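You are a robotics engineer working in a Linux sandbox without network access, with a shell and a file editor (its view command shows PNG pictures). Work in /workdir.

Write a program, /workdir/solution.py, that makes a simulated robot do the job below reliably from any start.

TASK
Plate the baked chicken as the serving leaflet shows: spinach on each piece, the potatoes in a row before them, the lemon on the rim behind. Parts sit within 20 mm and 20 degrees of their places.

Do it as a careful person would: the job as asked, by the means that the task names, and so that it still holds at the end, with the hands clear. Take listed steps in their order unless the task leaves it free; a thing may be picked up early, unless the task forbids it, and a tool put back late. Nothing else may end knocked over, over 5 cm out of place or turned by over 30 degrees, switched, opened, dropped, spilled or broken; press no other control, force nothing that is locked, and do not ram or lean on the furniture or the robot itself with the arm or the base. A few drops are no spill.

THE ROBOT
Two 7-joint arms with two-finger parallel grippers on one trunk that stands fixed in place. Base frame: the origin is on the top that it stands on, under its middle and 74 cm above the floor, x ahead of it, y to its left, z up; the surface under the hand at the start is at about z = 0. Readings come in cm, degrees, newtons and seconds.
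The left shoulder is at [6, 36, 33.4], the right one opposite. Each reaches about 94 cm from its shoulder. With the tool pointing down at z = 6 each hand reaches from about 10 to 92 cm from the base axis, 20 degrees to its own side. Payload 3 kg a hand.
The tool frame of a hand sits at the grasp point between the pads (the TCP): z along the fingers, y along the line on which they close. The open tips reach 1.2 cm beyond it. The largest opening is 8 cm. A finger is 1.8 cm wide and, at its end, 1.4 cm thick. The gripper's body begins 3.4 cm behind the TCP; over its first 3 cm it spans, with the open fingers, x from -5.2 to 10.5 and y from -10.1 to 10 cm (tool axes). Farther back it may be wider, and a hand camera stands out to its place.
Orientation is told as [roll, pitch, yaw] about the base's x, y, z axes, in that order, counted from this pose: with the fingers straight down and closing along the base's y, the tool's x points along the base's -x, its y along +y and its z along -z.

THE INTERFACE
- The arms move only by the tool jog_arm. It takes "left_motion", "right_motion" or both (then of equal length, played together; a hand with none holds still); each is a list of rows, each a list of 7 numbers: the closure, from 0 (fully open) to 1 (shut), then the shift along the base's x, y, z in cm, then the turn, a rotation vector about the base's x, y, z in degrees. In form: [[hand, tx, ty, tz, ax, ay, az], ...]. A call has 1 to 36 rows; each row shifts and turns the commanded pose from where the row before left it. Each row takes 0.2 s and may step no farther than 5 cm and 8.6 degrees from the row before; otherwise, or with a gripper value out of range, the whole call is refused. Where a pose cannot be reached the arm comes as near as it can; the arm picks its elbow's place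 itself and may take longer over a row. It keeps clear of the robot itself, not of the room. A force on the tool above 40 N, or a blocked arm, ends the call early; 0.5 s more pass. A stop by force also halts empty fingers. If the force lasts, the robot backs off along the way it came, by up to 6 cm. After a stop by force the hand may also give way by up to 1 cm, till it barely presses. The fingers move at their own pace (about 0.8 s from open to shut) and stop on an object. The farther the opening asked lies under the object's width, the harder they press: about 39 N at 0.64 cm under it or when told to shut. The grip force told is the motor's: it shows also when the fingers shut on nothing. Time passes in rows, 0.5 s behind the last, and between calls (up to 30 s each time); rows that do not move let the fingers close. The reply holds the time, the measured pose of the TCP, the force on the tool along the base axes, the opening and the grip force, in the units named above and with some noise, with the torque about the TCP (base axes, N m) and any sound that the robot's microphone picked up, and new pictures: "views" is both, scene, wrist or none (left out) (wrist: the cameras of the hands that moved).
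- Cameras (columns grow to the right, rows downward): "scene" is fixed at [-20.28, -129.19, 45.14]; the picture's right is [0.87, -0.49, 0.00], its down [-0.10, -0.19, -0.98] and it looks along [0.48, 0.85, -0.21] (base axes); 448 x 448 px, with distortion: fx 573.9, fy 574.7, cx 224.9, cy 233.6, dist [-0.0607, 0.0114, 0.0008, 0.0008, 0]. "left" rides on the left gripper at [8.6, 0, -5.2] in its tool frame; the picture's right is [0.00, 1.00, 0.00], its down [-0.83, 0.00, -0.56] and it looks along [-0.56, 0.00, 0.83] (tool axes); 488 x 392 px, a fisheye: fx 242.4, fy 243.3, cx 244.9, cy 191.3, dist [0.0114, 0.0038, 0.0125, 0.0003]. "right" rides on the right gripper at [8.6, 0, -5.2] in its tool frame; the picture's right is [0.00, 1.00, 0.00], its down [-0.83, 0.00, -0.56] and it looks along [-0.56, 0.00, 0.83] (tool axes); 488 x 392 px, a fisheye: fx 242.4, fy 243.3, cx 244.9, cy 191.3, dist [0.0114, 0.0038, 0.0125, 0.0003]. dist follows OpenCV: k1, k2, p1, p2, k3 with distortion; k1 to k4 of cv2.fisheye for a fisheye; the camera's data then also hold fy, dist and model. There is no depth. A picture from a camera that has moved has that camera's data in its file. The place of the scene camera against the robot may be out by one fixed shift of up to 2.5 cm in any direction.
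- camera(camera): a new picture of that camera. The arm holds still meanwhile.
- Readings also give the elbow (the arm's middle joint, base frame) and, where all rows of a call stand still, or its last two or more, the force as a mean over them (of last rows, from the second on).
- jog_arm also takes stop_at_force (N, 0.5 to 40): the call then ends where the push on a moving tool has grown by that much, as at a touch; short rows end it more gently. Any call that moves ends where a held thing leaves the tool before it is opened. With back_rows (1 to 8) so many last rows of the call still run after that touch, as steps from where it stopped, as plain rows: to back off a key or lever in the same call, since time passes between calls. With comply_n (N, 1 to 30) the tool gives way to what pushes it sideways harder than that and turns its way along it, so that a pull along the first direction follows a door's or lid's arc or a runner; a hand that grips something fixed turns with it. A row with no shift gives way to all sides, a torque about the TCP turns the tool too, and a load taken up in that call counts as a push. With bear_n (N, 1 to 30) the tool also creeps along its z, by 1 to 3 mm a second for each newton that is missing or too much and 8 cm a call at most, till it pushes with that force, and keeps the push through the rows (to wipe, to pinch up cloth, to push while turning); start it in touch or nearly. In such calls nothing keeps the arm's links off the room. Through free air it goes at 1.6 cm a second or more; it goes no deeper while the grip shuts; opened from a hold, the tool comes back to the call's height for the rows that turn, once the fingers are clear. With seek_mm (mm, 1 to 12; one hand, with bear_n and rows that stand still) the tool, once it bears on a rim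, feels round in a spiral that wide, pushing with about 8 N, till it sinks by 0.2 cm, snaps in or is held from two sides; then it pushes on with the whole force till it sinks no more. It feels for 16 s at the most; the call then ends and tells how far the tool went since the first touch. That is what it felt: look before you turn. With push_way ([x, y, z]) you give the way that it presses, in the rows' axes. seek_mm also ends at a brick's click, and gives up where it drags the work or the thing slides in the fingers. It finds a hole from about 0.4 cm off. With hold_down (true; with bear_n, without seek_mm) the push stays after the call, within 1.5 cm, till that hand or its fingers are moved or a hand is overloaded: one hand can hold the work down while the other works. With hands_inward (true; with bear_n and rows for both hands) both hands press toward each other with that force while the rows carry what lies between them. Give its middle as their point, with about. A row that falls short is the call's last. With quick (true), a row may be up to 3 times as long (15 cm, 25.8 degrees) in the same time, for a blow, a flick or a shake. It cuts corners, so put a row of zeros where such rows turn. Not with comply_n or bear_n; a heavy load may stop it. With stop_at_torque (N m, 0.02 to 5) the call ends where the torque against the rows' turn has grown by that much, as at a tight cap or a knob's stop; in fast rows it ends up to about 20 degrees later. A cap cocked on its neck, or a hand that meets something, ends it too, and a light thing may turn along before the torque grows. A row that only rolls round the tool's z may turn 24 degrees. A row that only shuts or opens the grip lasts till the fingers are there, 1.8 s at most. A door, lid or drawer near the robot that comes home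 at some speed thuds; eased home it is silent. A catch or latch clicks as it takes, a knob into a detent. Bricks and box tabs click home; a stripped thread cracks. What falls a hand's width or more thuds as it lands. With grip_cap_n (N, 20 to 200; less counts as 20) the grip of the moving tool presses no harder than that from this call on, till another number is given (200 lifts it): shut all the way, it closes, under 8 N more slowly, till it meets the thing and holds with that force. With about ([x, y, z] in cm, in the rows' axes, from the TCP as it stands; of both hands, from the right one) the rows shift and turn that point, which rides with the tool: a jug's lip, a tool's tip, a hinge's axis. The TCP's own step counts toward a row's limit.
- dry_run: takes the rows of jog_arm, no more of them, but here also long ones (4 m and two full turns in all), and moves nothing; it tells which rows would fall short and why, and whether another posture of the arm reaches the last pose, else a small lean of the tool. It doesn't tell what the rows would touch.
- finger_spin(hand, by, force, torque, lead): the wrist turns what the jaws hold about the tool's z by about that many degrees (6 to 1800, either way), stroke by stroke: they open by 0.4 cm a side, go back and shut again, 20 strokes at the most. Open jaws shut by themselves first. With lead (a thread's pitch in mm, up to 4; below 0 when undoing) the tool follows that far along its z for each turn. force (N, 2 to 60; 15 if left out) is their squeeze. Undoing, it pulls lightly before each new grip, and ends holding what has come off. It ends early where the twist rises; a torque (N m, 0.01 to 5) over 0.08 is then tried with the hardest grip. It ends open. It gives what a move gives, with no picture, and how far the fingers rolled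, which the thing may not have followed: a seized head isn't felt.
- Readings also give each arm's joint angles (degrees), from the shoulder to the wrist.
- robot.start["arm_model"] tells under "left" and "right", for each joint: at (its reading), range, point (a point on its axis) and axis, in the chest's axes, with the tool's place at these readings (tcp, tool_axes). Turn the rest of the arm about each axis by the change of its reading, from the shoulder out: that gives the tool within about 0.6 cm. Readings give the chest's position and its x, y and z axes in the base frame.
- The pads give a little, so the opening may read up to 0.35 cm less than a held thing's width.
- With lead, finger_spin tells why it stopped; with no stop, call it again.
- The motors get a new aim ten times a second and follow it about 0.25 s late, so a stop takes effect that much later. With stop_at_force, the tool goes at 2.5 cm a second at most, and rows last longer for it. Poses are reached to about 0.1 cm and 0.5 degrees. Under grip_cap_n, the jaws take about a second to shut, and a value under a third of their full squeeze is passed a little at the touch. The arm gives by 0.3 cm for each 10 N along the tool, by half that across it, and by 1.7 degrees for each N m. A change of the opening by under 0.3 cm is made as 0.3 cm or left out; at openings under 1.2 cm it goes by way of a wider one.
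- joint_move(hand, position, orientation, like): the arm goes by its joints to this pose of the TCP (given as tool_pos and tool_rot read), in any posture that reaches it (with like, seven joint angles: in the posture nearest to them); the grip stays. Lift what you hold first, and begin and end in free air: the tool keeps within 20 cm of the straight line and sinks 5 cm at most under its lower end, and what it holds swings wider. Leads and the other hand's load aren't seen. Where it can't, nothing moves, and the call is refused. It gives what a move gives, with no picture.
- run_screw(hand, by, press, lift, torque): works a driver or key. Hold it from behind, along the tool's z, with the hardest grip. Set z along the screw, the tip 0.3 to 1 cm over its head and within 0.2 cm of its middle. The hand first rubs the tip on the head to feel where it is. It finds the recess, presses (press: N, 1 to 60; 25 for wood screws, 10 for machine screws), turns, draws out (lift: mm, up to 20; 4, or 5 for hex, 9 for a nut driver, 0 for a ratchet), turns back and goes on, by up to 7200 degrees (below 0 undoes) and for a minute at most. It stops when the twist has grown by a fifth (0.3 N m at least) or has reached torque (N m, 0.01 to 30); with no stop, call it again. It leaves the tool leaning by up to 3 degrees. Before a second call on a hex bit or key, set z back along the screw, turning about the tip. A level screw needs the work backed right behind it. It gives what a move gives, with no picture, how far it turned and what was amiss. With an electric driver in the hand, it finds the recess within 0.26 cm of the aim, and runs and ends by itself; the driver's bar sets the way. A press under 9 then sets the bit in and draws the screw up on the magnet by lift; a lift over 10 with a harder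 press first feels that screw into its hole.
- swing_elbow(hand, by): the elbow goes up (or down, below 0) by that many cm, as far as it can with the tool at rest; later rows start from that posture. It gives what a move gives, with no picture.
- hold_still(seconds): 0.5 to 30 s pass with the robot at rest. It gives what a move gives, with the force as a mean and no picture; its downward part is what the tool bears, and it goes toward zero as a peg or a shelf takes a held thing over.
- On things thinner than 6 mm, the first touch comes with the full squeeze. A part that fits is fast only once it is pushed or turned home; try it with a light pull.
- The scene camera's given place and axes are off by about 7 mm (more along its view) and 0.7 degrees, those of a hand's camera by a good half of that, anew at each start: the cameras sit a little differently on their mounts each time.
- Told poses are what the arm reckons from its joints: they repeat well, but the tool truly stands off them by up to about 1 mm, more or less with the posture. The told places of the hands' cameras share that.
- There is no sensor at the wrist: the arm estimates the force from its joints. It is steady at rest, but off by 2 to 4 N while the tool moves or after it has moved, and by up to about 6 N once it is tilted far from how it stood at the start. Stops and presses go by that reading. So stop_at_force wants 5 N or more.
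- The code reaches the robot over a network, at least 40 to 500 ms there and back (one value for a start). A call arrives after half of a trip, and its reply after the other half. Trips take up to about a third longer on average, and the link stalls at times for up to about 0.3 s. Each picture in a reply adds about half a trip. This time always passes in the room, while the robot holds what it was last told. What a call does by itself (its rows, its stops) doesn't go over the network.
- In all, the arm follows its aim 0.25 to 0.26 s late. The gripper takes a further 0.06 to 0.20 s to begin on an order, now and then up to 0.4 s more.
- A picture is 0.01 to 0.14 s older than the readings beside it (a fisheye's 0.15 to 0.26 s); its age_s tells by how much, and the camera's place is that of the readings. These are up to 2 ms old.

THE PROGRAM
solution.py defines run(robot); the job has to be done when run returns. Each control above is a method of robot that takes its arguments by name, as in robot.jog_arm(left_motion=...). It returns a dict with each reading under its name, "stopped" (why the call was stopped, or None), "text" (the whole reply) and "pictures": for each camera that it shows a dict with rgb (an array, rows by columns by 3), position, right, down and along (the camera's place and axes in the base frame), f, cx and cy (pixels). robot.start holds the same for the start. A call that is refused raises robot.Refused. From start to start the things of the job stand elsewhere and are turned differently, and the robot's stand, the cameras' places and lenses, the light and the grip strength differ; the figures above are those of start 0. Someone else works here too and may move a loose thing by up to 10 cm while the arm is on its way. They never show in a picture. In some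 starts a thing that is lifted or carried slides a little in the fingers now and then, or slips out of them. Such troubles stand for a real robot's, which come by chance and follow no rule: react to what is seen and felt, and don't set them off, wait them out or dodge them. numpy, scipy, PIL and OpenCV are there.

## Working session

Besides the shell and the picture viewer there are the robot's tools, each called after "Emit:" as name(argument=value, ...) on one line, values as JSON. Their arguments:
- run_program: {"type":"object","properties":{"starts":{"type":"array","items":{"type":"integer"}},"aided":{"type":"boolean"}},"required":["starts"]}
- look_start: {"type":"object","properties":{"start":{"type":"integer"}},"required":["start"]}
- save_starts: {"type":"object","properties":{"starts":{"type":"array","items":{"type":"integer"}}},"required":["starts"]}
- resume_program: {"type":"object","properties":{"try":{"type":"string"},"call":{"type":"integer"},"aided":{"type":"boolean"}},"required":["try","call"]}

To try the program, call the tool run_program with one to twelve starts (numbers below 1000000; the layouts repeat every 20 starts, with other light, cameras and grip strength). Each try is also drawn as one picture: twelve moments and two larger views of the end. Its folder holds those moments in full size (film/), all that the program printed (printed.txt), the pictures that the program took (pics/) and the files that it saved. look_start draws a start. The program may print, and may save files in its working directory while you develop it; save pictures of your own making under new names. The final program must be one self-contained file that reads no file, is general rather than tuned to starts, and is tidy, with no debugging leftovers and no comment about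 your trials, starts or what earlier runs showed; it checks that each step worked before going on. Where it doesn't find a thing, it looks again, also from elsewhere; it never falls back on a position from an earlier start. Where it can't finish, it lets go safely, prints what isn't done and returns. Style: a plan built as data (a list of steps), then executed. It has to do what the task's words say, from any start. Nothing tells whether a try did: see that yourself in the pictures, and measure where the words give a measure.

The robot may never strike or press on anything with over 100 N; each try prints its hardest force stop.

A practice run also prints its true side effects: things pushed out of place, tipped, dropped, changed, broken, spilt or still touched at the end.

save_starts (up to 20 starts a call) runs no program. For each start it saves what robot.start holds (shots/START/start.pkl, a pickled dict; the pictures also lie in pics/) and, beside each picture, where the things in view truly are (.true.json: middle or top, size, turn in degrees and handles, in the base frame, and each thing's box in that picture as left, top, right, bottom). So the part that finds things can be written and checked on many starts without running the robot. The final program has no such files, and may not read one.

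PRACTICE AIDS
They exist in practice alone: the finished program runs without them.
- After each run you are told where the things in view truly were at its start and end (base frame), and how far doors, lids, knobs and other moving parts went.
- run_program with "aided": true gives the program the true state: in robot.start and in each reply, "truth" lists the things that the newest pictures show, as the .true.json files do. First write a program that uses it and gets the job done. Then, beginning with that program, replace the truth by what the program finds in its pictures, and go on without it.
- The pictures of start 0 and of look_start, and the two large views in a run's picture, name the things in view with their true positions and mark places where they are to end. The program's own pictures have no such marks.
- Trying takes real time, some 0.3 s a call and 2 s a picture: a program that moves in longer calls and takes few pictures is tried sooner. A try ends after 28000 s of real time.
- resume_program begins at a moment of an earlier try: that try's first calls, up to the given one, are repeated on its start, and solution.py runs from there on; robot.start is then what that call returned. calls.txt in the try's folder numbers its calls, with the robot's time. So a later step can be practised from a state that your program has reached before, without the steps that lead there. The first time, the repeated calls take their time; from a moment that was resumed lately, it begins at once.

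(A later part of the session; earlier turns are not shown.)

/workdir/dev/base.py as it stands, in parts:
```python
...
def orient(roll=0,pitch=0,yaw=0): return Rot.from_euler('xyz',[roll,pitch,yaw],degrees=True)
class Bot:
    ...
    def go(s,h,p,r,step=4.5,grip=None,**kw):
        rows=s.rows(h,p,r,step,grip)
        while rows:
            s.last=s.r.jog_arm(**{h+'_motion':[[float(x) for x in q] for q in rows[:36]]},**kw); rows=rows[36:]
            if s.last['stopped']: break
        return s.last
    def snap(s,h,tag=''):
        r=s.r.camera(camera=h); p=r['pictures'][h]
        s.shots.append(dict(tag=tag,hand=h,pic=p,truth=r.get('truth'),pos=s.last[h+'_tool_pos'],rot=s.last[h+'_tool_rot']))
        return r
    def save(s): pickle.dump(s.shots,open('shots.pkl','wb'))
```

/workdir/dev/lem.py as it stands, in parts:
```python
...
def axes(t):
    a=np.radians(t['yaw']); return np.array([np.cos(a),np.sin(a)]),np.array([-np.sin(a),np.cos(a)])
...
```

View /workdir/dev/v.png

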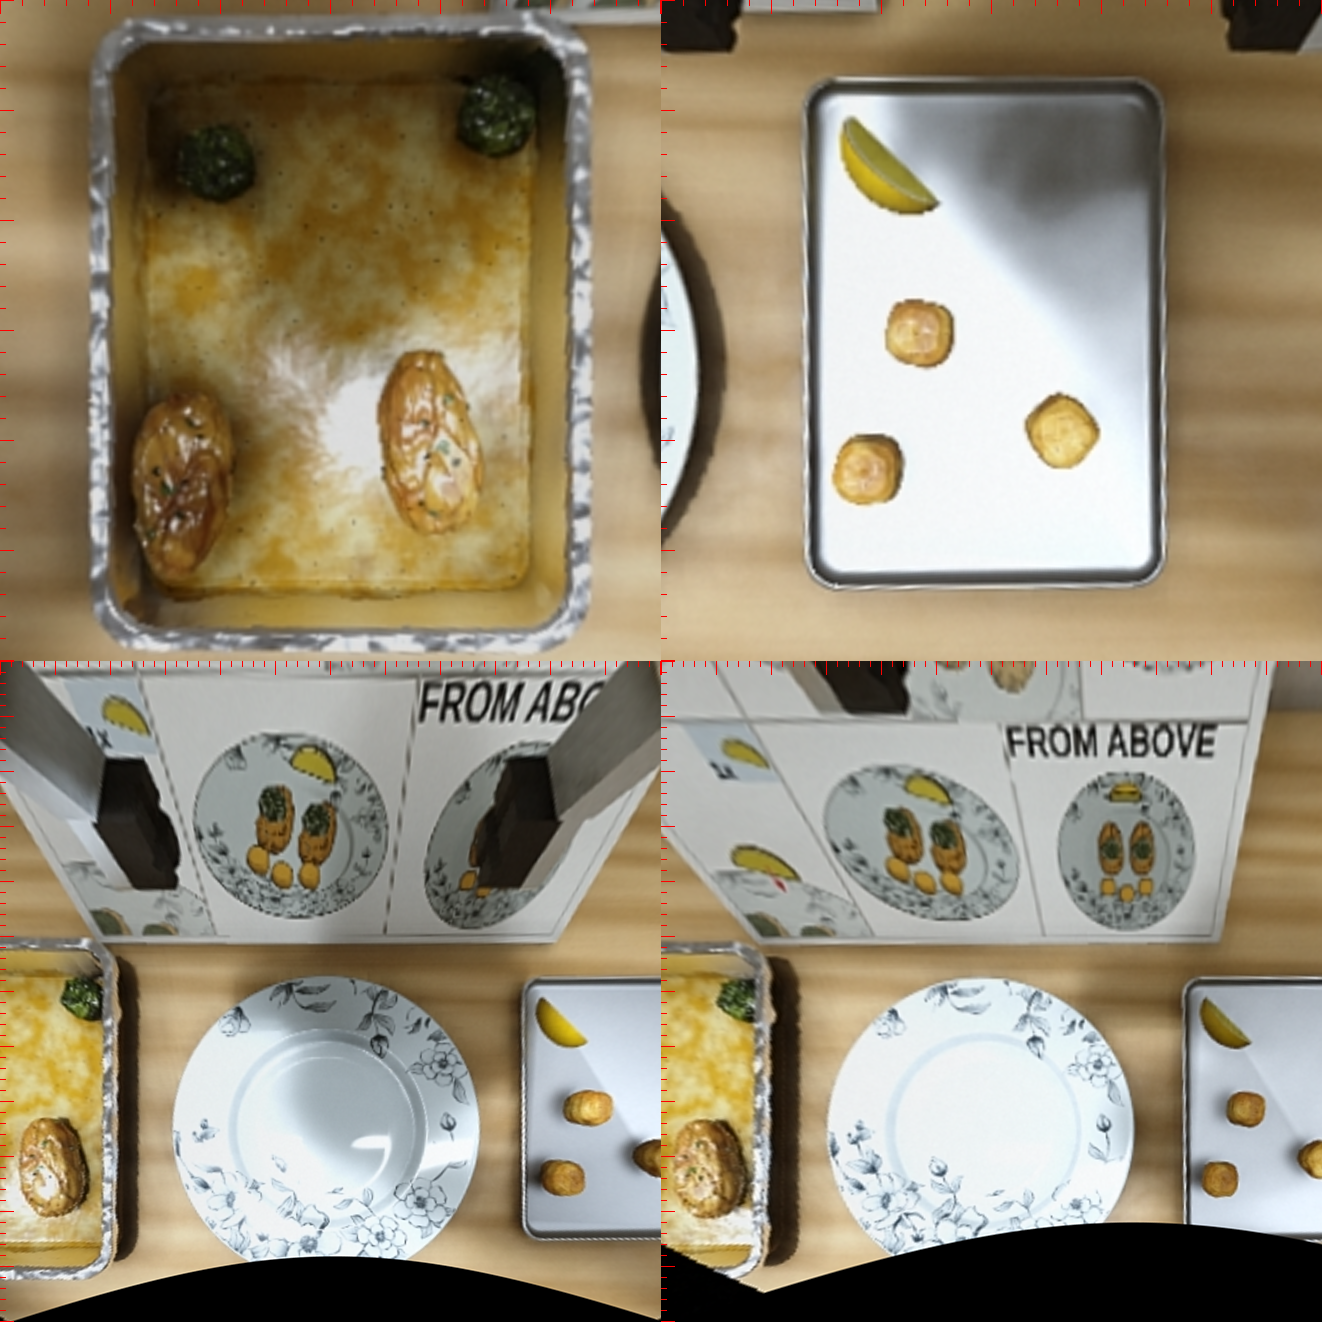

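```bash
mkdir -p /workdir/src && cd /workdir/src && cat > 1_model.py <<'E'
"""Plate the baked chicken as the serving leaflet shows.

Lengths are in cm and angles in degrees, in the base frame. A pose of a hand is the array
[x, y, z, roll, pitch, yaw]. Everything is found with the two hand cameras.
"""
import itertools
import math
from dataclasses import dataclass, replace

import cv2
import numpy as np
from scipy.optimize import least_squares
from scipy.spatial.transform import Rotation


# ------------------------------------------------------------------ the things and the plan

@dataclass(frozen=True)
class Kind:
    """A kind of food. Its x axis runs along its length; it is gripped across its width."""
    name: str
    count: int
    half: tuple          # half length and half width
    corner: float        # radius of the outline's corners
    height: float
    repeat: int          # the turn after which it looks the same
    grip_width: float    # the opening at which the pads press gently
    grip_heights: tuple  # of the TCP over its underside, best first
    grip_shifts: tuple   # of the TCP along the pads, best first


CHICKEN = Kind('chicken', 2, (4.4, 2.3), 2.1, 2.6, 360, 4.4, (1.9, 2.4), (0, -0.8, 0.8))
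SPINACH = Kind('spinach', 2, (1.8, 1.8), 1.8, 1.7, 15, 3.35, (1.6, 1.85), (0, -0.4, 0.4))
POTATO = Kind('potato', 3, (1.6, 1.6), 1.0, 2.5, 90, 3.0, (2.3, 1.9), (0,))
LEMON = Kind('lemon', 1, (3.0, 1.2), 1.1, 1.9, 360, 2.2, (1.2,), (0,))
KINDS = (CHICKEN, SPINACH, POTATO, LEMON)


@dataclass(frozen=True)
class Step:
    """Put a piece so far ahead of and to the left of the plate's middle, turned by so much."""
    name: str
    kind: Kind
    ahead: float
    left: float
    turn: float = 0.0
    needs: tuple = ()


PLAN = [
    Step('right chicken', CHICKEN, 2.7, -3.45),
    Step('left chicken', CHICKEN, 2.7, 3.45),
    Step('right spinach', SPINACH, 2.7, -3.45, needs=('right chicken',)),
    Step('left spinach', SPINACH, 2.7, 3.45, needs=('left chicken',)),
    Step('left potato', POTATO, -4.1, 3.9),
    Step('right potato', POTATO, -4.1, -3.9),
    Step('middle potato', POTATO, -5.3, 0.0),
    Step('lemon', LEMON, 10.4, 0.0, turn=-90.0),
]


@dataclass(frozen=True)
class Vessel:
    """A rounded rectangular dish with an upright wall."""
    name: str
    half: tuple
    corner: float
    height: float
    wall: float   # from the outer edge to the inner face, at the top
    draft: float  # how much the inner face comes in for each cm down
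    floor: float


PAN = Vessel('pan', (14.0, 11.0), 2.6, 3.5, 0.8, 0.15, 0.43)
TRAY = Vessel('tray', (12.0, 8.5), 1.4, 1.1, 0.55, 0.0, 0.43)

PLATE_RADIUS, PLATE_HEIGHT = 13.4, 2.3
PLATE_PROFILE = ((6.7, 7.4, 8.45, 9.4, PLATE_RADIUS), (0.65, 0.9, 1.52, 1.85, PLATE_HEIGHT))
LEAFLET_HALF_WIDTH, LEAFLET_HEIGHT, LEAFLET_LEAN = 21.0, 26.5, 0.506


def turned(xy, angle):
    """Points of the plane, turned about the origin."""
    c, s = math.cos(math.radians(angle)), math.sin(math.radians(angle))
    return np.asarray(xy, float) @ np.array([[c, s], [-s, c]])


def wrapped(angle, period=360):
    return (angle + period / 2) % period - period / 2


def length(vectors):
    return np.linalg.norm(vectors, axis=-1)


@dataclass(frozen=True, eq=False)
class Spot:
    """Where a thing lies and how it is turned."""
    xy: np.ndarray
    yaw: float

    def local(self, xy):
        return turned(np.asarray(xy)[..., :2] - self.xy, -self.yaw)

    def world(self, xy):
        return turned(xy, self.yaw) + self.xy

    def outside(self, shape, xy):
        """How far points are outside the outline of a Kind or Vessel lying here."""
        q = np.abs(self.local(xy)) - shape.half + shape.corner
        return length(np.maximum(q, 0)) + np.minimum(q.max(-1), 0) - shape.corner


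@dataclass(frozen=True, eq=False)
class Food(Spot):
    kind: Kind
    z: float = 0.0        # of its underside
    slope: float = 0.0    # of what it lies on, across its width
    score: float = 0.0    # how clearly it was seen


def outline(shape, count):
    """Points round the outline of a Kind or Vessel in its own axes, with their outward normals."""
    angles = np.linspace(0, 2 * np.pi, count, endpoint=False)
    normals = np.stack([np.cos(angles), np.sin(angles)], -1)
    straight = np.array(shape.half) - shape.corner
    return np.sign(normals.round(6)) * straight + shape.corner * normals, normals


def gap(beside, above):
    """The distance from an upright block, given how far points are beside and above it."""
    return np.where((beside > 0) & (above > 0), np.hypot(beside, above), np.maximum(beside, above))


class Scene:
    """What is known of the table top."""

    def __init__(self):
        self.plate = None    # yaw: the way from the potatoes' side to the lemon's
        self.leaflet = None  # the middle of its foot, facing along -x
        self.vessels = {}
        self.foods = []

    def floor(self, xy):
        """The height of the table or of the dish under these points."""
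        xy = np.asarray(xy)[..., :2]
        z = np.zeros(xy.shape[:-1])
        for vessel, spot in self.vessels.items():
            z = np.where(spot.outside(vessel, xy) < 0, vessel.floor, z)
        if self.plate is not None:
            r = length(xy - self.plate.xy)
            z = np.where(r < PLATE_RADIUS, np.interp(r, *PLATE_PROFILE), z)
        return z

    def resting(self, kind, xy, yaw, score=0.0):
        """A piece as it lies at this place; spinach may lie on chicken."""
        spot = Spot(np.asarray(xy, float), yaw)
        for under in self.foods:
            if kind is SPINACH and under.kind is CHICKEN and under.outside(CHICKEN, spot.xy) < -0.3:
                return Food(spot.xy, yaw, kind, under.z + CHICKEN.height, 0.0, score)
        feet = 0.7 * np.array(kind.half) * [[1, 0], [-1, 0], [0, 1], [0, -1]]
        z = self.floor(spot.world(feet))
        slope = math.degrees(math.atan2(z[2] - z[3], 2 * feet[2, 1]))
        return Food(spot.xy, yaw, kind, max(z[:2].mean(), z[2:].mean()), slope, score)

    def room(self, points, skip=None):
        """How far the nearest of these points is from walls, food and the leaflet."""
        z = points[:, 2]
        gaps = [np.array([10.0])]
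        for vessel, spot in self.vessels.items():
            out = spot.outside(vessel, points)
            inner = -vessel.wall - vessel.draft * np.maximum(vessel.height - z, 0)
            gaps.append(gap(np.maximum(out, inner - out), z - vessel.height))
        if self.plate is not None:
            out = length(points[:, :2] - self.plate.xy) - PLATE_RADIUS
            gaps.append(gap(out, z - PLATE_HEIGHT)[out > 0])
        if self.leaflet is not None:
            x, y = self.leaflet.local(points).T
            before = (LEAFLET_LEAN * z - x) / math.hypot(1, LEAFLET_LEAN)
            gaps.append(gap(gap(before, np.abs(y) - LEAFLET_HALF_WIDTH), z - LEAFLET_HEIGHT))
        for food in self.foods:
            if food is not skip:
                gaps.append(gap(food.outside(food.kind, points), z - food.z - food.kind.height))
        return float(np.concatenate(gaps).min())

    def headroom(self, points):
        """How far the lowest of these points is above the table or the dish under it."""
        return float((points[:, 2] - self.floor(points)).min())

    def place(self, step):
        """The piece of a step as it is to lie; spinach goes on the chicken as that lies."""
        xy = self.plate.world([step.ahead, step.left])
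        if step.kind is SPINACH:
            for under in self.foods:
                if under.kind is CHICKEN and length(under.xy - xy) < 2.0:
                    xy = under.xy
        return self.resting(step.kind, xy, self.plate.yaw + step.turn)

    def served(self, step, reach=1.1, turn=12.0):
        """The piece that lies at the place of a step, or None."""
        place = self.place(step)
        for food in self.foods:
            if (food.kind is step.kind and length(food.xy - place.xy) < reach
                    and abs(wrapped(food.yaw - place.yaw, food.kind.repeat)) < turn):
                return food
        return None
E
cat > 3_plan.py <<'E'


# ------------------------------------------------------------------ the hands' shape and reach

SHOULDERS = {'left': np.array([6.0, 36.0, 33.4]), 'right': np.array([6.0, -36.0, 33.4])}
SIDES = {'left': 1, 'right': -1}
OTHER = {'left': 'right', 'right': 'left'}
WIDE_OPEN, FINGERTIP = 8.0, 1.2
CAMERA = np.array([8.6, 0.0, -5.2])
FINGER = np.array([[x, share * thickness, z]
                   for z, thickness in ((FINGERTIP, 1.4), (0.3, 1.45), (-0.6, 1.5), (-1.4, 2.0), (-2.2, 2.6))
                   for x in (-0.9, 0, 0.9) for share in (0, 0.5, 1)])
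PALM = np.array([[x, y, -3.4] for x in (-5.2, -2.6, 0, 2.6, 5.2) for y in np.linspace(-10.1, 10.1, 25)]
                + [[x, y, -3.4] for x in (8, 10.5) for y in (-4, -2, 0, 2, 4)]
                + [[x, y, z] for x in (-5.2, 5.2) for y in (-10.1, 10.1) for z in (-6.5, -10)]
                + [[x, y, -24] for x in (-7, 7) for y in (-7, 7)])


def tool_axes(pose):
    return Rotation.from_euler('xyz', pose[3:], degrees=True).as_matrix() * [-1, 1, -1]


def placed(points, pose):
    return points @ tool_axes(pose).T + pose[:3]


def hand_shape(opening):
    """Points on the fingers, the palm and the wrist, in the tool's axes."""
    finger = FINGER + [0, opening / 2, 0]
    return np.vstack([finger, finger * [1, -1, 1], PALM])


def food_shape(food, lift=0.0):
    """Points round a piece, at its foot and at half its height."""
    ring = food.world(outline(food.kind, 20)[0])
    return np.vstack([np.c_[ring, np.full(len(ring), food.z + lift + share * food.kind.height)]
                      for share in (0.05, 0.5)])


def withdrawn(pose, distance):
    """The pose drawn back along the fingers."""
    return np.r_[pose[:3] - distance * tool_axes(pose)[:, 2], pose[3:]]


def raised_to(pose, z):
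    return withdrawn(pose, (z - pose[2]) / -tool_axes(pose)[2, 2])


def wrist_middle(hand, pose):
    """The yaw at which the last joint is in the middle of its range."""
    x, y, _ = withdrawn(pose, 20.7)[:3] - SHOULDERS[hand]
    return math.degrees(math.atan2(y, x)) - 45 * SIDES[hand]


def unwound(hand, pose):
    """The pose with its yaw counted as the last joint turns."""
    middle = wrist_middle(hand, pose)
    return np.r_[pose[:5], middle + wrapped(pose[5] - middle)]


def in_reach(hand, pose):
    """Whether the arm gets there with its elbow up and away from the other arm."""
    axis = tool_axes(pose)[:, 2]
    to_shoulder = SHOULDERS[hand] - (pose[:3] - 20.7 * axis)
    along = to_shoulder @ axis
    span = math.hypot(along, length(to_shoulder - along * axis) - 8.8)
    return (21.4 < span < 70 and abs(pose[5] - wrist_middle(hand, pose)) < 152
            and length(pose[:2] - SHOULDERS[OTHER[hand]][:2]) > 27)


def between(poses, step, turn):
    """The poses after the first, with more in between so that no step is longer than given."""
    filled = []
    for a, b in zip(poses, poses[1:]):
        count = max(1, math.ceil(length(b[:3] - a[:3]) / step), math.ceil(np.abs(b[3:] - a[3:]).sum() / turn))
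        filled += [a + (b - a) * k / count for k in range(1, count + 1)]
    return filled


# ------------------------------------------------------------------ planning moves

HOVER = 6.0         # how far a hand stays back before it goes in
RELEASE_GAP = 0.35  # how far each finger stands off a piece that it has let go


@dataclass(frozen=True)
class Hold:
    """How a hand meets a piece: 'pinch' grips it, 'cage' pushes it about between loose
    fingers, 'press' drags it under the shut fingertips."""
    hand: str
    way: str
    turn: float
    pitch: float
    shift: float
    height: float
    opening: float = 0.0

    def pose(self, food):
        yaw = food.yaw + self.turn
        xy = food.xy + turned([self.shift, 0], yaw)
        if self.way == 'cage':
            xy = xy + turned([0, 0.25], food.yaw)
        roll = food.slope * math.cos(math.radians(self.turn)) if food.kind is LEMON else 0.0
        xy = xy + turned([0, -self.height * math.sin(math.radians(roll))], yaw)
        return unwound(self.hand, np.r_[xy, food.z + self.height, roll, self.pitch, yaw])

    def release(self, food):
        return 0.0 if self.way == 'press' else 2 * (food.kind.half[1] + RELEASE_GAP)


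@dataclass(frozen=True)
class Move:
    """Take a piece to a goal: through the air, or along the floor that it lies on."""
    food: Food
    goal: Food
    hold: Hold
    lifted: bool


class Planner:
    """Chooses holds and routes that keep the hand clear of everything in the scene."""

    def __init__(self, scene):
        self.scene = scene

    def free(self, hand, pose, shape, margin, skip=None):
        points = placed(shape, pose)
        return (in_reach(hand, pose) and self.scene.headroom(points) > margin
                and self.scene.room(points, skip) > margin)

    def route(self, hand, start, goal, shape, margin=1.0, skip=None):
        """Poses that lead to the goal: straight, or turning at a place with room for that."""
        z = max(start[2], goal[2])
        ways = [[goal]]
        for rise, (x, y) in itertools.product((0, 6), ((35, 18), (36, 36), (28, 0))):
            hub = [x, y * SIDES[hand], z + rise]
            ways.append([np.r_[hub, start[3:]], np.r_[hub, goal[3:]], goal])
        for way in ways:
            if all(self.free(hand, pose, shape, margin, skip) for pose in between([start] + way, 1.5, 12)):
                return way
        return None

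    def carry_route(self, move, start):
        """The lowest way for a held piece from the start pose to a little over its goal."""
        end = move.hold.pose(move.goal)
        taken = move.hold.pose(move.food)
        load = (food_shape(move.food) - taken[:3]) @ tool_axes(taken)
        shape = np.vstack([hand_shape(move.food.kind.grip_width), load])
        for z in max(start[2], end[2] + 1.5, taken[2] + 1.5) + np.arange(0, 7.5, 0.75):
            up = raised_to(start, z)
            way = self.route(move.hold.hand, up, raised_to(end, z), shape, 0.7, move.food)
            if way:
                return [up] + way
        return None

    def room_to_enter(self, hold, food, opening, skip):
        """The least room that the hand has on its way in to a piece; below zero if it can't."""
        pose = hold.pose(food)
        if not (in_reach(hold.hand, pose) and in_reach(hold.hand, withdrawn(pose, HOVER))):
            return -1.0
        shape = hand_shape(opening)
        points = np.vstack([placed(shape, withdrawn(pose, back)) for back in (0, 1.2, 3)])
        on_floor = food.kind is LEMON and hold.way == 'pinch'
        if self.scene.headroom(points) < (-0.15 if on_floor else 0.1):
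            return -1.0
        return self.scene.room(points, skip)

    def holds(self, food, way):
        """The holds with room for the fingers, each with its cost, the simplest first."""
        kind = food.kind
        turns = np.arange(0, 360, min(kind.repeat, 180)) if way != 'press' else np.arange(0, 360, 30)
        heights = {'pinch': kind.grip_heights, 'cage': (2.05,), 'press': (kind.height + FINGERTIP,)}[way]
        level = kind is LEMON and way == 'pinch'
        for hand, pitch in itertools.product(self.hands_for(food), (0,) if level else (0, 12, -12, 22, -22, 33, -33)):
            for turn, shift, height in itertools.product(turns, kind.grip_shifts, heights):
                hold = Hold(hand, way, turn, pitch, shift, height)
                best, opening = 0.18, None
                for spare in (0.0,) if way == 'press' else (0.7, 0.45, 0.25):
                    width = 0.0 if way == 'press' else 2 * (kind.half[1] + spare)
                    if spare and spare <= best:
                        break
                    room = min(self.room_to_enter(hold, food, width, food), spare or 0.7)
                    if room > best:
                        best, opening = room, width
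                if opening is not None:
                    cost = (4 * (0.7 - best) + abs(shift) + 0.3 * heights.index(height)
                            + 0.003 * abs(hold.pose(food)[5]))
                    yield (hand, abs(pitch)), cost, replace(hold, opening=opening)

    @staticmethod
    def hands_for(food):
        return sorted(SHOULDERS, key=lambda hand: length(food.xy - SHOULDERS[hand][:2]))

    def carries(self, food, place):
        """Moves that take a piece through the air to a place, the best first."""
        if min(self.scene.room(food_shape(food, lift), food) for lift in (1, 2, 3)) < -0.35:
            return
        goals = [replace(place, yaw=place.yaw + turn) for turn in range(0, 360, max(food.kind.repeat, 45))]
        for _, group in itertools.groupby(self.holds(food, 'pinch'), key=lambda item: item[0]):
            options = []
            for _, cost, hold in sorted(group, key=lambda item: item[1])[:16]:
                for goal in goals:
                    room = self.room_to_enter(hold, goal, hold.release(food), food)
                    swing = abs(hold.pose(goal)[5] - hold.pose(food)[5])
                    if room > 0.0:
                        options.append((cost + 3 * max(0.7 - room, 0) + 0.004 * swing, Move(food, goal, hold, True)))
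            for _, move in sorted(options, key=lambda item: item[0])[:4]:
                if self.carry_route(move, move.hold.pose(food)):
                    yield move

    def slide_route(self, move):
        """The poses that slide a piece to its goal and turn it there."""
        start = move.hold.pose(move.food)
        moved = move.hold.pose(replace(move.goal, yaw=move.food.yaw))
        end = move.hold.pose(move.goal)
        moved[5], end[5] = start[5], start[5] + move.goal.yaw - move.food.yaw
        return [start, moved, end]

    def slides(self, food, place):
        """Moves that slide a piece along its floor to where it can be carried from."""
        wedge = food.kind is LEMON
        holds = [hold for way in (('cage',) if wedge else ('pinch', 'press'))
                 for hold in self.best_holds(food, way)]
        ways = (90, -90, 70, -70, 110, -110) if wedge else range(0, 360, 30)
        turns = (0, 45, -45, 90, -90) if wedge else (0,)
        tight = min(self.scene.room(food_shape(food), food), 0.15) - 0.1
        for distance in (2.0, 3.0, 4.5, 6.5, 9.0, 12.0):
            goals = [self.scene.resting(food.kind, food.world(turned([distance, 0], way)), food.yaw + turn)
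                     for turn in turns for way in ways]
            goals = [goal for goal in goals if abs(goal.z - food.z) < 0.2 and self.slidable(food, goal, tight)]
            for goal in sorted(goals, key=lambda g: abs(g.yaw - food.yaw) / 90 - self.scene.room(food_shape(g), food)):
                moves = [move for move in (Move(food, goal, hold, False) for hold in holds) if self.hand_follows(move)]
                if moves and self.roomy_carry(food, goal, place):
                    yield from moves

    def best_holds(self, food, way):
        for _, group in itertools.groupby(self.holds(food, way), key=lambda item: item[0]):
            return [hold for _, _, hold in sorted(group, key=lambda item: item[1])[:6]]
        return []

    def slidable(self, food, goal, tight):
        """Whether the piece meets nothing on its way and has room at its goal."""
        stations = [replace(food, xy=xy) for xy in np.linspace(food.xy, goal.xy, 8)]
        stations += [replace(goal, yaw=yaw) for yaw in np.linspace(food.yaw, goal.yaw, 4)]
        return (all(self.scene.room(food_shape(station), food) > tight for station in stations)
                and self.scene.room(food_shape(goal), food) > 0.8)

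    def hand_follows(self, move):
        shape = hand_shape(move.hold.release(move.food))
        return all(self.free(move.hold.hand, pose, shape, 0.08, move.food)
                   for pose in between(self.slide_route(move), 1.0, 15))

    def roomy_carry(self, food, goal, place):
        """Whether the piece, once at the goal, can be carried to its place with room to spare."""
        foods = self.scene.foods
        self.scene.foods = [goal if other is food else other for other in foods]
        move = next(self.carries(goal, place), None)
        roomy = move is not None and self.room_to_enter(move.hold, goal, move.hold.opening, goal) > 0.6
        self.scene.foods = foods
        return roomy

    def viewpoint(self, hand, xy, height, yaw=0.0):
        """A pose with the camera over a point, or as near to that as there is room for."""
        for back, pitch, rise in itertools.product((0, 2, 4, 7, 10), (20, 30, 10), (0, 5)):
            pose = np.array([0.0, 0.0, 0.0, 0.0, pitch, yaw])
            pose[:3] = np.r_[xy, height + rise] - [back, 0, 0] - tool_axes(pose) @ CAMERA
            pose = unwound(hand, pose)
            if self.free(hand, pose, hand_shape(WIDE_OPEN), 1.5):
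                return pose
        return None
E
cat > /workdir/dev/truth.py <<'E'
import json,numpy as np
NAMES={'chicken':'chicken','spinach':'spinach','potato':'potato','lemon':'lemon'}
def scene_from_truth(S,things,scene=None):
    sc=scene or S.Scene(); foods=[]
    for t in things:
        n=t['name']; xy=np.array(t['centre'][:2],float)
        if 'plate' in n: sc.plate=S.Spot(xy,t['yaw']+90)
        elif 'leaflet' in n: sp=S.Spot(xy,t['yaw']+90); sc.leaflet=S.Spot(sp.world([-9.65,0]),sp.yaw)
        elif 'pan' in n: sc.vessels[S.PAN]=S.Spot(xy,t['yaw']+90)
        elif 'tray' in n: sc.vessels[S.TRAY]=S.Spot(xy,t['yaw']+90)
    for k in S.KINDS:
        for t in things:
            if k.name in t['name']: sc.foods.append(sc.resting(k,t['centre'][:2],t['yaw']))
    return sc
def layout(s):
    best=[]
    for c in ('scene','left','right'):
        for x in json.load(open(f'/workdir/shots/{s}/pics/000_{c}.true.json'))['things']:
            if not any(x['name']==y['name'] and x['centre']==y['centre'] for y in best): best.append(x)
    return best
E
cat > /workdir/dev/plantest.py <<'E'
import sys,time; sys.path.insert(0,'/workdir/dev')
import types; S=types.ModuleType('S'); sys.modules['S']=S
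exec(compile(open('/workdir/src/1_model.py').read()+open('/workdir/src/3_plan.py').read(),'S','exec'),S.__dict__)
from truth import *
for s in map(int,sys.argv[1:]):
    sc=scene_from_truth(S,layout(s)); P=S.Planner(sc); out=[]; t0=time.time()
    for st in S.PLAN:
        for k in range(3):
            done=[sc.served(q) for q in S.PLAN]
            c=sorted([f for f in sc.foods if f.kind is st.kind and not any(f is d for d in done)],key=lambda f:f.xy[0])
            if not c: out.append(st.name+' none'); break
            pl=sc.place(st)
            m=next((m for f in c for m in P.carries(f,pl)),None) or next((m for f in c for m in P.slides(f,pl)),None)
            if m is None: out.append('** '+st.name+' FAIL'); break
            h=m.hold
            out.append('%s%s:%s y%d>%d p%d s%.1f o%.1f'%(st.kind.name[0].upper(),h.hand[0],'' if m.lifted else h.way.upper()+' %.1f'%np.hypot(*(m.goal.xy-m.food.xy)),h.pose(m.food)[5],h.pose(m.goal)[5],h.pitch,h.shift,h.opening/2-st.kind.half[1]))
            sc.foods=[m.goal if f is m.food else f for f in sc.foods]
            if m.lifted: break
    print(s,'%.0fs'%(time.time()-t0),' | '.join(out).replace(' p0','').replace(' s0.0','').replace(' o0.7',''),flush=True)
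E
cd /workdir && timeout 550 python3 dev/plantest.py 0 1 2 3 4 8 10 12 19
```

```text
0 14s Cl: y-7>-5 p12 | Cl: y6>-5 p12 | Sl: y5>-4 | Sl:PRESS 2.0 y-9>-8 o-1.8 | Sl: y-38>-20 s-0.4 | Pr: y3>-5 p12 | Pr: y-47>-5 p12 | Pr: y48>85 | Lr:CAGE 3.0 y10>11 | Lr: y11>85
1 17s Cl: y-7>7 p12 | Cl:PRESS 2.0 y-2>-2 o-2.3 | Cl: y-2>-172 | Sl: y-2>-22 | Sl:PRESS 3.0 y0>-1 o-1.8 | Sl: y44>37 | Pr: y0>7 p12 | Pr: y40>7 p12 | Pr: y80>97 | ** lemon FAIL
2 6s Cl: y-6>1 p22 | Cl: y7>0 p22 | Sl: y-95>-89 | Sl: y-104>-119 s-0.4 | Pr: y-11>1 p12 | Pr:PINCH 2.0 y6>6 p22 | Pr: y6>0 p12 | Pr:PINCH 6.5 y36>36 p22 o0.2 | Pl: y-54>-88 | Lr:CAGE 2.0 y112>112 | Lr: y-67>91
3 7s Cl: y7>4 p12 | left chicken none | Sl: y7>-10 | Sl: y-57>-84 s-0.4 o0.4 | Pr:PINCH 3.0 y-31>-32 p22 | Pr: y-32>5 p12 | Pr:PINCH 2.0 y9>9 p22 | Pr: y9>5 p12 | ** middle potato FAIL | Lr:CAGE 2.0 y126>126 | Lr: y126>95
4 9s Cl: y-7>-1 p22 | Cl: y6>-1 p12 s0.8 | Sl: y3>-1 | Sl: y-37>-45 s-0.4 o0.2 | Pr: y11>-1 p12 | Pr:PRESS 6.5 y11>11 p33 o-1.6 | Pr: y11>-1 p12 | Pr:PINCH 6.5 y-28>-28 p22 | Pl: y-28>-91 | Lr: y189>89
8 12s Cl: y-7>-1 p12 | Cl: y7>-1 s0.8 | Sl: y0>-1 | Sl:PRESS 2.0 y-7>-8 o-1.8 | Sl: y-38>-16 s-0.4 | Pr: y0>-1 p12 | Pr: y43>0 p12 | Pr: y12>89 | Lr: y-82>89
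10 7s Cl: y6>2 p22 s-0.8 o0.2 | Cl: y-1>-178 p22 | Sl: y27>32 | Sl: y3>17 | Pr: y-7>2 p12 | Pr:PINCH 3.0 y93>93 p22 | Pr: y93>2 p12 | Pr:PINCH 6.5 y10>10 p22 | Pl: y-80>-87 | Lr:CAGE 2.0 y56>101 p-12 o0.2 | Lr: y101>92
12 3s Cl: y-7>0 p12 | Cl: y7>0 p12 | Sl: y-77>-60 | ** left spinach FAIL | Pr: y-5>0 | Pr: y35>0 | Pr: y76>90 | ** lemon FAIL
19 13s Cl:PRESS 3.0 y-5>-6 p12 o-2.3 | Cl: y-6>-189 p12 | left chicken none | Sl: y-51>-69 | Sl:PRESS 3.0 y0>-1 o-1.8 | Sl: y-1>21 | Pr: y-6>-8 p12 | Pr: y-49>-9 p12 | Pr: y80>80 | Ll: y45>-99 o0.2
```

```bash
cd /workdir && python3 - <<'E'
import re
s=open('src/3_plan.py').read()
s=s.replace('''    def holds(self, food, way):
        """The holds with room for the fingers, each with its cost, the simplest first."""
        kind = food.kind
        turns = np.arange(0, 360, min(kind.repeat, 180)) if way != 'press' else np.arange(0, 360, 30)
        heights = {'pinch': kind.grip_heights, 'cage': (2.05,), 'press': (kind.height + FINGERTIP,)}[way]
        level = kind is LEMON and way == 'pinch'
        for hand, pitch in itertools.product(self.hands_for(food), (0,) if level else (0, 12, -12, 22, -22, 33, -33)):
            for turn, shift, height in itertools.product(turns, kind.grip_shifts, heights):
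                hold = Hold(hand, way, turn, pitch, shift, height)
                best, opening = 0.18, None
                for spare in (0.0,) if way == 'press' else (0.7, 0.45, 0.25):
                    width = 0.0 if way == 'press' else 2 * (kind.half[1] + spare)
                    if spare and spare <= best:
                        break
                    room = min(self.room_to_enter(hold, food, width, food), spare or 0.7)
                    if room > best:
                        best, opening = room, width
                if opening is not None:
                    cost = (4 * (0.7 - best) + abs(shift) + 0.3 * heights.index(height)
                            + 0.003 * abs(hold.pose(food)[5]))
                    yield (hand, abs(pitch)), cost, replace(hold, opening=opening)

    @staticmethod
    def hands_for(food):
        return sorted(SHOULDERS, key=lambda hand: length(food.xy - SHOULDERS[hand][:2]))

    def carries(self, food, place):
        """Moves that take a piece through the air to a place, the best first."""
        if min(self.scene.room(food_shape(food, lift), food) for lift in (1, 2, 3)) < -0.35:
            return
        goals = [replace(place, yaw=place.yaw + turn) for turn in range(0, 360, max(food.kind.repeat, 45))]
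        for _, group in itertools.groupby(self.holds(food, 'pinch'), key=lambda item: item[0]):
            options = []
            for _, cost, hold in sorted(group, key=lambda item: item[1])[:16]:
                for goal in goals:
                    room = self.room_to_enter(hold, goal, hold.release(food), food)
                    swing = abs(hold.pose(goal)[5] - hold.pose(food)[5])
                    if room > 0.0:
                        options.append((cost + 3 * max(0.7 - room, 0) + 0.004 * swing, Move(food, goal, hold, True)))
            for _, move in sorted(options, key=lambda item: item[0])[:4]:
                if self.carry_route(move, move.hold.pose(food)):
                    yield move
''','''    def holds(self, hand, food, way, pitch):
        """The holds at this pitch with room for the fingers, as (cost, room, hold), the best first."""
        kind, found = food.kind, []
        turns = range(0, 360, 30 if way == 'press' else min(kind.repeat, 180))
        heights = {'pinch': kind.grip_heights, 'cage': (2.1,), 'press': (kind.height + FINGERTIP,)}[way]
        for turn, shift, height in itertools.product(turns, kind.grip_shifts, heights):
            hold = Hold(hand, way, turn, pitch, shift, height)
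            best = LEAST_ROOM
            for spare in SPARES:
                if spare <= best:
                    break
                opening = 0.0 if way == 'press' else 2 * (kind.half[1] + spare)
                room = min(self.room_to_enter(hold, food, opening, food), spare)
                if room > best:
                    best, hold = room, replace(hold, opening=opening)
                if room < -0.5:
                    break
            if best > LEAST_ROOM:
                cost = (4 * (SPARES[0] - best) + 1.5 * abs(shift) + 0.3 * heights.index(height)
                        + 0.003 * abs(hold.pose(food)[5]))
                found.append((cost, best, hold))
        return sorted(found, key=lambda item: item[0])

    def carries(self, hand, food, place, least_room=LEAST_ROOM):
        """Moves that take a piece through the air to a place, the best first."""
        if min(self.scene.room(food_shape(food, lift), food) for lift in (1, 2, 3)) < -0.35:
            return
        goals = [replace(place, yaw=place.yaw + turn) for turn in range(0, 360, max(food.kind.repeat, 45))]
        for pitch in (0,) if food.kind is LEMON else PITCHES:
            options = []
            for cost, room, hold in self.holds(hand, food, 'pinch', pitch)[:12]:
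                for goal in goals if room > least_room else ():
                    room_there = self.room_to_enter(hold, goal, hold.release(food), food)
                    swing = abs(hold.pose(goal)[5] - hold.pose(food)[5])
                    if room_there > 0.0:
                        options.append((cost + 3 * max(SPARES[0] - room_there, 0) + 0.004 * swing,
                                        Move(food, goal, hold, True)))
            for _, move in sorted(options, key=lambda item: item[0])[:3]:
                if self.carry_route(move, move.hold.pose(food)):
                    yield move
''')
a=s.index('    def slides(self'); b=s.index('    def slidable')
s=s[:a]+'''    def slides(self, hand, food, place):
        """Moves that slide a piece along its floor to where it can be carried from."""
        wedge = food.kind is LEMON
        holds = [hold for way in (('cage',) if wedge else ('pinch', 'press')) for pitch in PITCHES
                 for _, _, hold in self.holds(hand, food, way, pitch)[:4]]
        ways = (90, -90, 65, -65, 115, -115) if wedge else range(0, 360, 30)
        turns = (0, 40, -40, 80, -80, 120, -120) if wedge else (0,)
        tight = min(self.scene.room(food_shape(food), food), 0.15) - 0.1
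        for distance in (2.0, 3.0, 4.5, 6.5, 9.0, 12.0) if holds else ():
            goals = [self.scene.resting(food.kind, food.world(turned([distance, 0], way)), food.yaw + turn)
                     for turn in turns for way in ways]
            goals = [goal for goal in goals if abs(goal.z - food.z) < 0.2 and self.slidable(food, goal, tight)]
            for goal in sorted(goals, key=lambda g: abs(g.yaw - food.yaw) / 90 - self.scene.room(food_shape(g), food)):
                move = next(filter(self.hand_follows, (Move(food, goal, hold, False) for hold in holds)), None)
                if move and self.can_carry_from(move, place):
                    yield move

'''+s[b:]
a=s.index('    def roomy_carry'); b=s.index('    def viewpoint')
s=s[:a]+'''    def can_carry_from(self, slide, place):
        """Whether the piece, once slid, can be carried to its place with room to spare."""
        foods = self.scene.foods
        self.scene.foods = [slide.goal if food is slide.food else food for food in foods]
        carry = next(self.carries(slide.hold.hand, slide.goal, place, least_room=0.6), None)
        self.scene.foods = foods
        return carry is not None

    def moves(self, pieces, place):
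        """All ways of getting one of these pieces nearer to a place, the best first."""
        outer_last = sorted(pieces, key=lambda food: min(length(food.xy - s[:2]) for s in SHOULDERS.values()))
        for rank, (plan, order) in itertools.product((0, 1), ((self.carries, 1), (self.slides, -1))):
            for food in outer_last[::order]:
                hand = sorted(SHOULDERS, key=lambda name: length(food.xy - SHOULDERS[name][:2]))[rank]
                yield from plan(hand, food, place)

'''+s[b:]
s=s.replace('''RELEASE_GAP = 0.35  # how far each finger stands off a piece that it has let go
''','''RELEASE_GAP = 0.35  # how far each finger stands off a piece that it has let go
SPARES = (0.7, 0.45, 0.25)  # how far each finger may stand off a piece on the way in
LEAST_ROOM = 0.18
PITCHES = (0, 10, 20, 28, 36, -10, -20)
''')
open('src/3_plan.py','w').write(s)
s=open('src/1_model.py').read()
s=s.replace("4.4, (1.9, 2.4), (0, -0.8, 0.8))","4.4, (2.15, 2.45), (0, -0.8, 0.8))")
open('src/1_model.py','w').write(s)
s=open('dev/plantest.py').read()
s=s.replace("m=next((m for f in c for m in P.carries(f,pl)),None) or next((m for f in c for m in P.slides(f,pl)),None)","m=next(P.moves(c,pl),None)")
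open('dev/plantest.py','w').write(s)
E
(timeout 550 python3 dev/plantest.py 0 1 2 3 4 5 6 7 8 9 > /tmp/a.txt &  timeout 550 python3 dev/plantest.py 10 11 12 13 14 15 16 17 18 19 > /tmp/b.txt; wait); cat /tmp/a.txt /tmp/b.txt
```

```text
0 6s Cl: y-7>-4 p10 | Cl: y7>-5 p10 | Sl: y5>-4 | Sl:PRESS 2.0 y-9>-8 o-1.8 | Sl: y-38>-20 s-0.4 | Pr: y43>-5 p10 | Pr: y3>-5 p10 | Pr: y48>85 | Lr:CAGE 3.0 y10>11 | Lr: y11>85
1 20s Cl: y-7>7 p10 | Cl:PRESS 2.0 y-2>-2 o-2.3 | Cl: y-2>-172 | Sl: y-2>-22 | Sl:PRESS 2.0 y0>-1 o-1.8 | Sl: y-91>-97 | Pr: y39>7 p10 | Pr: y-9>7 | Pr:PINCH 6.5 y0>0 p20 | Pr: y90>97 | ** lemon FAIL
2 6s Cl: y-6>1 p20 | Cl: y7>1 p20 | Sl: y-95>-89 | Sl: y-104>-119 s-0.4 | Pr: y-11>1 p10 | Pr:PINCH 3.0 y6>6 p20 | Pr: y6>1 p10 | Pr:PINCH 12.0 y36>36 p28 o0.2 | Pr: y36>90 | Lr:CAGE 2.0 y-67>-68 | Lr: y-67>91
3 5s Cl: y6>4 p10 | left chicken none | Sl: y7>-10 | Sl: y-57>-130 o0.2 | Pr:PINCH 3.0 y8>8 p20 | Pr: y9>4 p10 | Pr:PINCH 4.5 y-31>-32 p20 | Pr: y-32>5 p10 | ** middle potato FAIL | Lr:CAGE 2.0 y-53>-54 | Lr: y126>95
4 6s Cl: y-7>-1 p20 | Cl: y6>0 p20 | Sl: y3>-1 | Sl: y-37>-45 s-0.4 o0.2 | Pr: y12>-1 p10 | Pr:PINCH 4.5 y-28>-28 p20 | Pr: y-28>-1 p10 | Pr:PINCH 12.0 y11>11 p28 | Pr: y11>89 | Lr: y189>89
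5 3s right chicken none | left chicken none | Sl: y-60>-61 s0.4 o0.2 | Sl: y14>28 | Pr: y-5>-2 p10 | Pr:PINCH 2.0 y44>44 p20 | Pr: y44>88 p20 | Pr:PINCH 12.0 y4>3 p28 | Pr: y94>88 | Lr:CAGE 2.0 y-86>-85 o0.2 | Lr: y-86>88
6 5s Cl: y-7>-4 p20 | Cl: y7>-4 p20 | Sl: y-3>-4 | Sl: y-70>-78 | Pr: y-61>-3 | Pr:PINCH 3.0 y93>93 p20 | Pr: y3>-4 p10 | Pr:PINCH 9.0 y42>42 p20 | Pr: y41>86 | Lr:CAGE 2.0 y38>-1 | Lr: y179>86
7 5s Cl: y-6>9 p10 | Cl: y7>9 | Sl: y0>-20 o0.4 | Sl: y-94>-95 | Pr: y-10>9 | Pr:PINCH 2.0 y39>39 p20 | Pr: y40>9 p10 | Pr:PINCH 6.5 y0>0 p20 | Pr: y90>99 | Lr:CAGE 2.0 y-54>-94 | Lr: y86>99
8 7s Cl: y-7>-1 p10 | Cl: y7>-1 s0.8 | Sl: y0>-1 | Sl:PRESS 2.0 y-7>-8 o-1.8 | Sl: y-38>-16 s-0.4 | Pr: y0>-1 p10 | Pr: y12>-1 | Pr:PINCH 4.5 y42>42 p20 | Pr: y43>89 | Lr: y-82>89
9 6s Cl: y-6>2 p20 | Cl: y6>2 p10 | Sl: y-78>-87 | Sl: y36>32 | Pr:PINCH 2.0 y59>59 p20 | Pr: y-31>2 p10 | Pr:PINCH 6.5 y39>38 p28 | Pr: y39>1 p10 | Pr:PINCH 12.0 y0>-1 p28 | Pr: y-1>92 | Lr:CAGE 2.0 y-80>-39 | Lr: y140>92
10 6s Cl: y7>1 p20 s-0.8 o0.2 | Cl: y0>-178 p20 s0.8 | Sl: y27>32 | Sl: y3>17 | Pr: y-7>2 p10 | Pr:PINCH 4.5 y93>93 p20 | Pr: y3>1 p10 | Pr:PINCH 9.0 y10>10 p20 | Pr: y100>92 | Lr:CAGE 2.0 y56>96 | Lr: y96>92
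11 4s Cl: y-7>0 p10 | Cl: y7>0 | Sl: y-51>-45 | Sl: y-95>-75 | Pr: y76>0 | Pr:PINCH 2.0 y40>39 p20 | Pr: y40>0 p10 | Pr:PINCH 9.0 y12>12 p20 o0.5 | Pr: y12>89 | Lr: y-16>90
12 4s Cl: y6>0 p10 | Cl: y-7>0 p10 | Sl: y-77>-60 | ** left spinach FAIL | Pr: y35>0 | Pr: y-5>0 | Pr: y76>90 | ** lemon FAIL
13 3s Cl: y6>5 p10 | Cl: y-7>6 p10 | Sl: y-64>-68 | Sl: y-5>-9 | Pr: y40>5 | Pr: y0>6 | Pr: y80>96 | ** lemon FAIL
14 4s Cl: y-6>-4 p20 | Cl: y6>-3 p10 | Sl: y-1>-18 | Sl: y1>10 | Pr: y-10>-4 p10 | Pr:PINCH 4.5 y-6>-6 p20 o0.5 | Pr: y-5>-4 p10 | ** middle potato FAIL | Lr: y36>86
15 6s Cl: y-7>6 p20 | Cl: y7>7 p20 | Sl: y-72>-83 | Sl: y-94>-112 | Pr:PINCH 2.0 y1>1 p10 | Pr: y1>7 p10 | Pr:PINCH 4.5 y14>14 p20 o0.2 | Pr: y13>7 p10 | Pr:PINCH 12.0 y11>11 p28 | Pr: y10>96 | Lr:CAGE 2.0 y-83>-83 | Lr: y-83>97
16 5s Cl: y-7>0 p10 | Cl: y7>0 | Sl: y-48>-44 | Sl: y3>0 | Pr: y43>0 p10 | Pr: y-6>1 | Pr:PINCH 6.5 y3>2 p20 | Pr: y92>90 | Lr:CAGE 2.0 y-56>-97 | Lr: y83>91
17 5s Cl: y-7>-8 p20 | Cl: y7>-8 p20 | Sl: y-9>7 | Sl: y-5>6 | Pr: y-13>-8 p10 | Pr:PINCH 4.5 y37>37 p20 | Pr: y37>-7 p10 | ** middle potato FAIL | Lr: y32>81
18 2s Cl: y-7>4 p10 | Cl: y7>4 p10 | Sl: y0>4 | Sl: y-81>-100 | Pr: y4>4 p10 | Pr: y43>3 p10 | Pr: y84>94 | Lr: y42>94
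19 9s Cl:PRESS 3.0 y-6>-6 p10 s0.8 o-2.3 | Cl: y-5>-189 p10 | left chicken none | Sl: y-51>-69 | Sl:PRESS 3.0 y0>-1 o-1.8 | Sl: y-1>21 | Pr: y-6>-9 p10 | Pr: y-49>-9 p10 | Pr: y80>80 | Ll: y45>-99 o0.2
```

```bash
cd /workdir && ls runs/010_start8/film runs/011_start19/film; python3 - <<'E'
import cv2,glob,numpy as np
fs=sorted(glob.glob('/workdir/runs/011_start19/film/*.png'))
print(cv2.imread(fs[0]).shape)
ims=[cv2.imread(f) for f in fs[3:9]]
cv2.imwrite('/workdir/dev/v.png',np.vstack([np.hstack(ims[:3]),np.hstack(ims[3:6])]))
E
```

```text
runs/010_start8/film:
00_0s.png
01_26s.png
02_46s.png
03_68s.png
04_92s.png
05_111s.png
06_139s.png
07_166s.png
08_206s.png
09_255s.png
10_303s.png
11_368s.png

runs/011_start19/film:
00_0s.png
01_11s.png
02_28s.png
03_41s.png
04_52s.png
05_63s.png
06_79s.png
07_90s.png
08_101s.png
09_117s.png
10_138s.png
11_147s.png
(400, 640, 3)
```

View /workdir/dev/v.png

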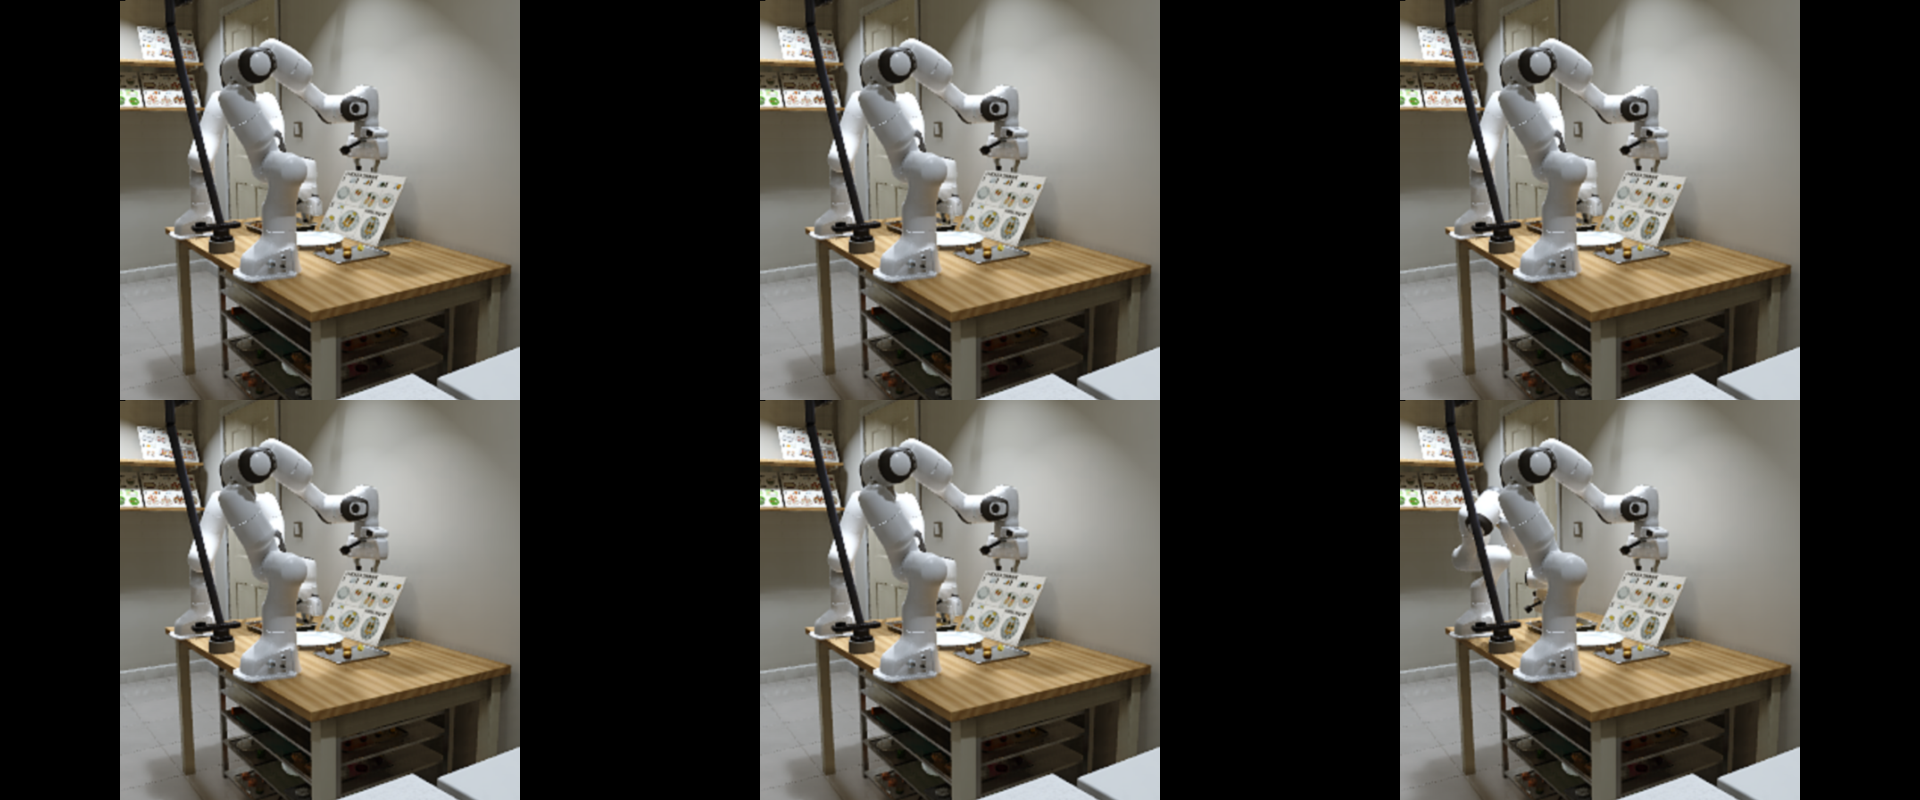

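```bash
cd /workdir && cat dev/base.py > solution.py && cat >> solution.py <<'E'
def run(robot):
    b=Bot(robot)
    for k,s in (('left',1),('right',-1)):
        p,r=b.pose(k); b.go(k,[p[0],p[1],38],orient()); b.go(k,[40,s*30,30],orient())
    b.go('right',[36,-25,26],orient(0,0,90)); b.go('right',[36,-16,32],orient(0,-56,90))
    L=[]
    for rot,pos in (((0,0,0),(36,10,20)),((0,0,-90),(36,6,20)),((0,-90,-90),(36,2,27))):
        b.go('left',pos,orient(*rot)); b.last=robot.hold_still(seconds=1); b.snap('right',str(rot)); b.shots[-1]['other']=(b.last['left_tool_pos'],b.last['left_tool_rot'])
        print(b.last['left_tool_pos'],b.last['left_tool_rot'],b.last['right_tool_pos'])
    b.save()
E
```

```text
(no output)
```

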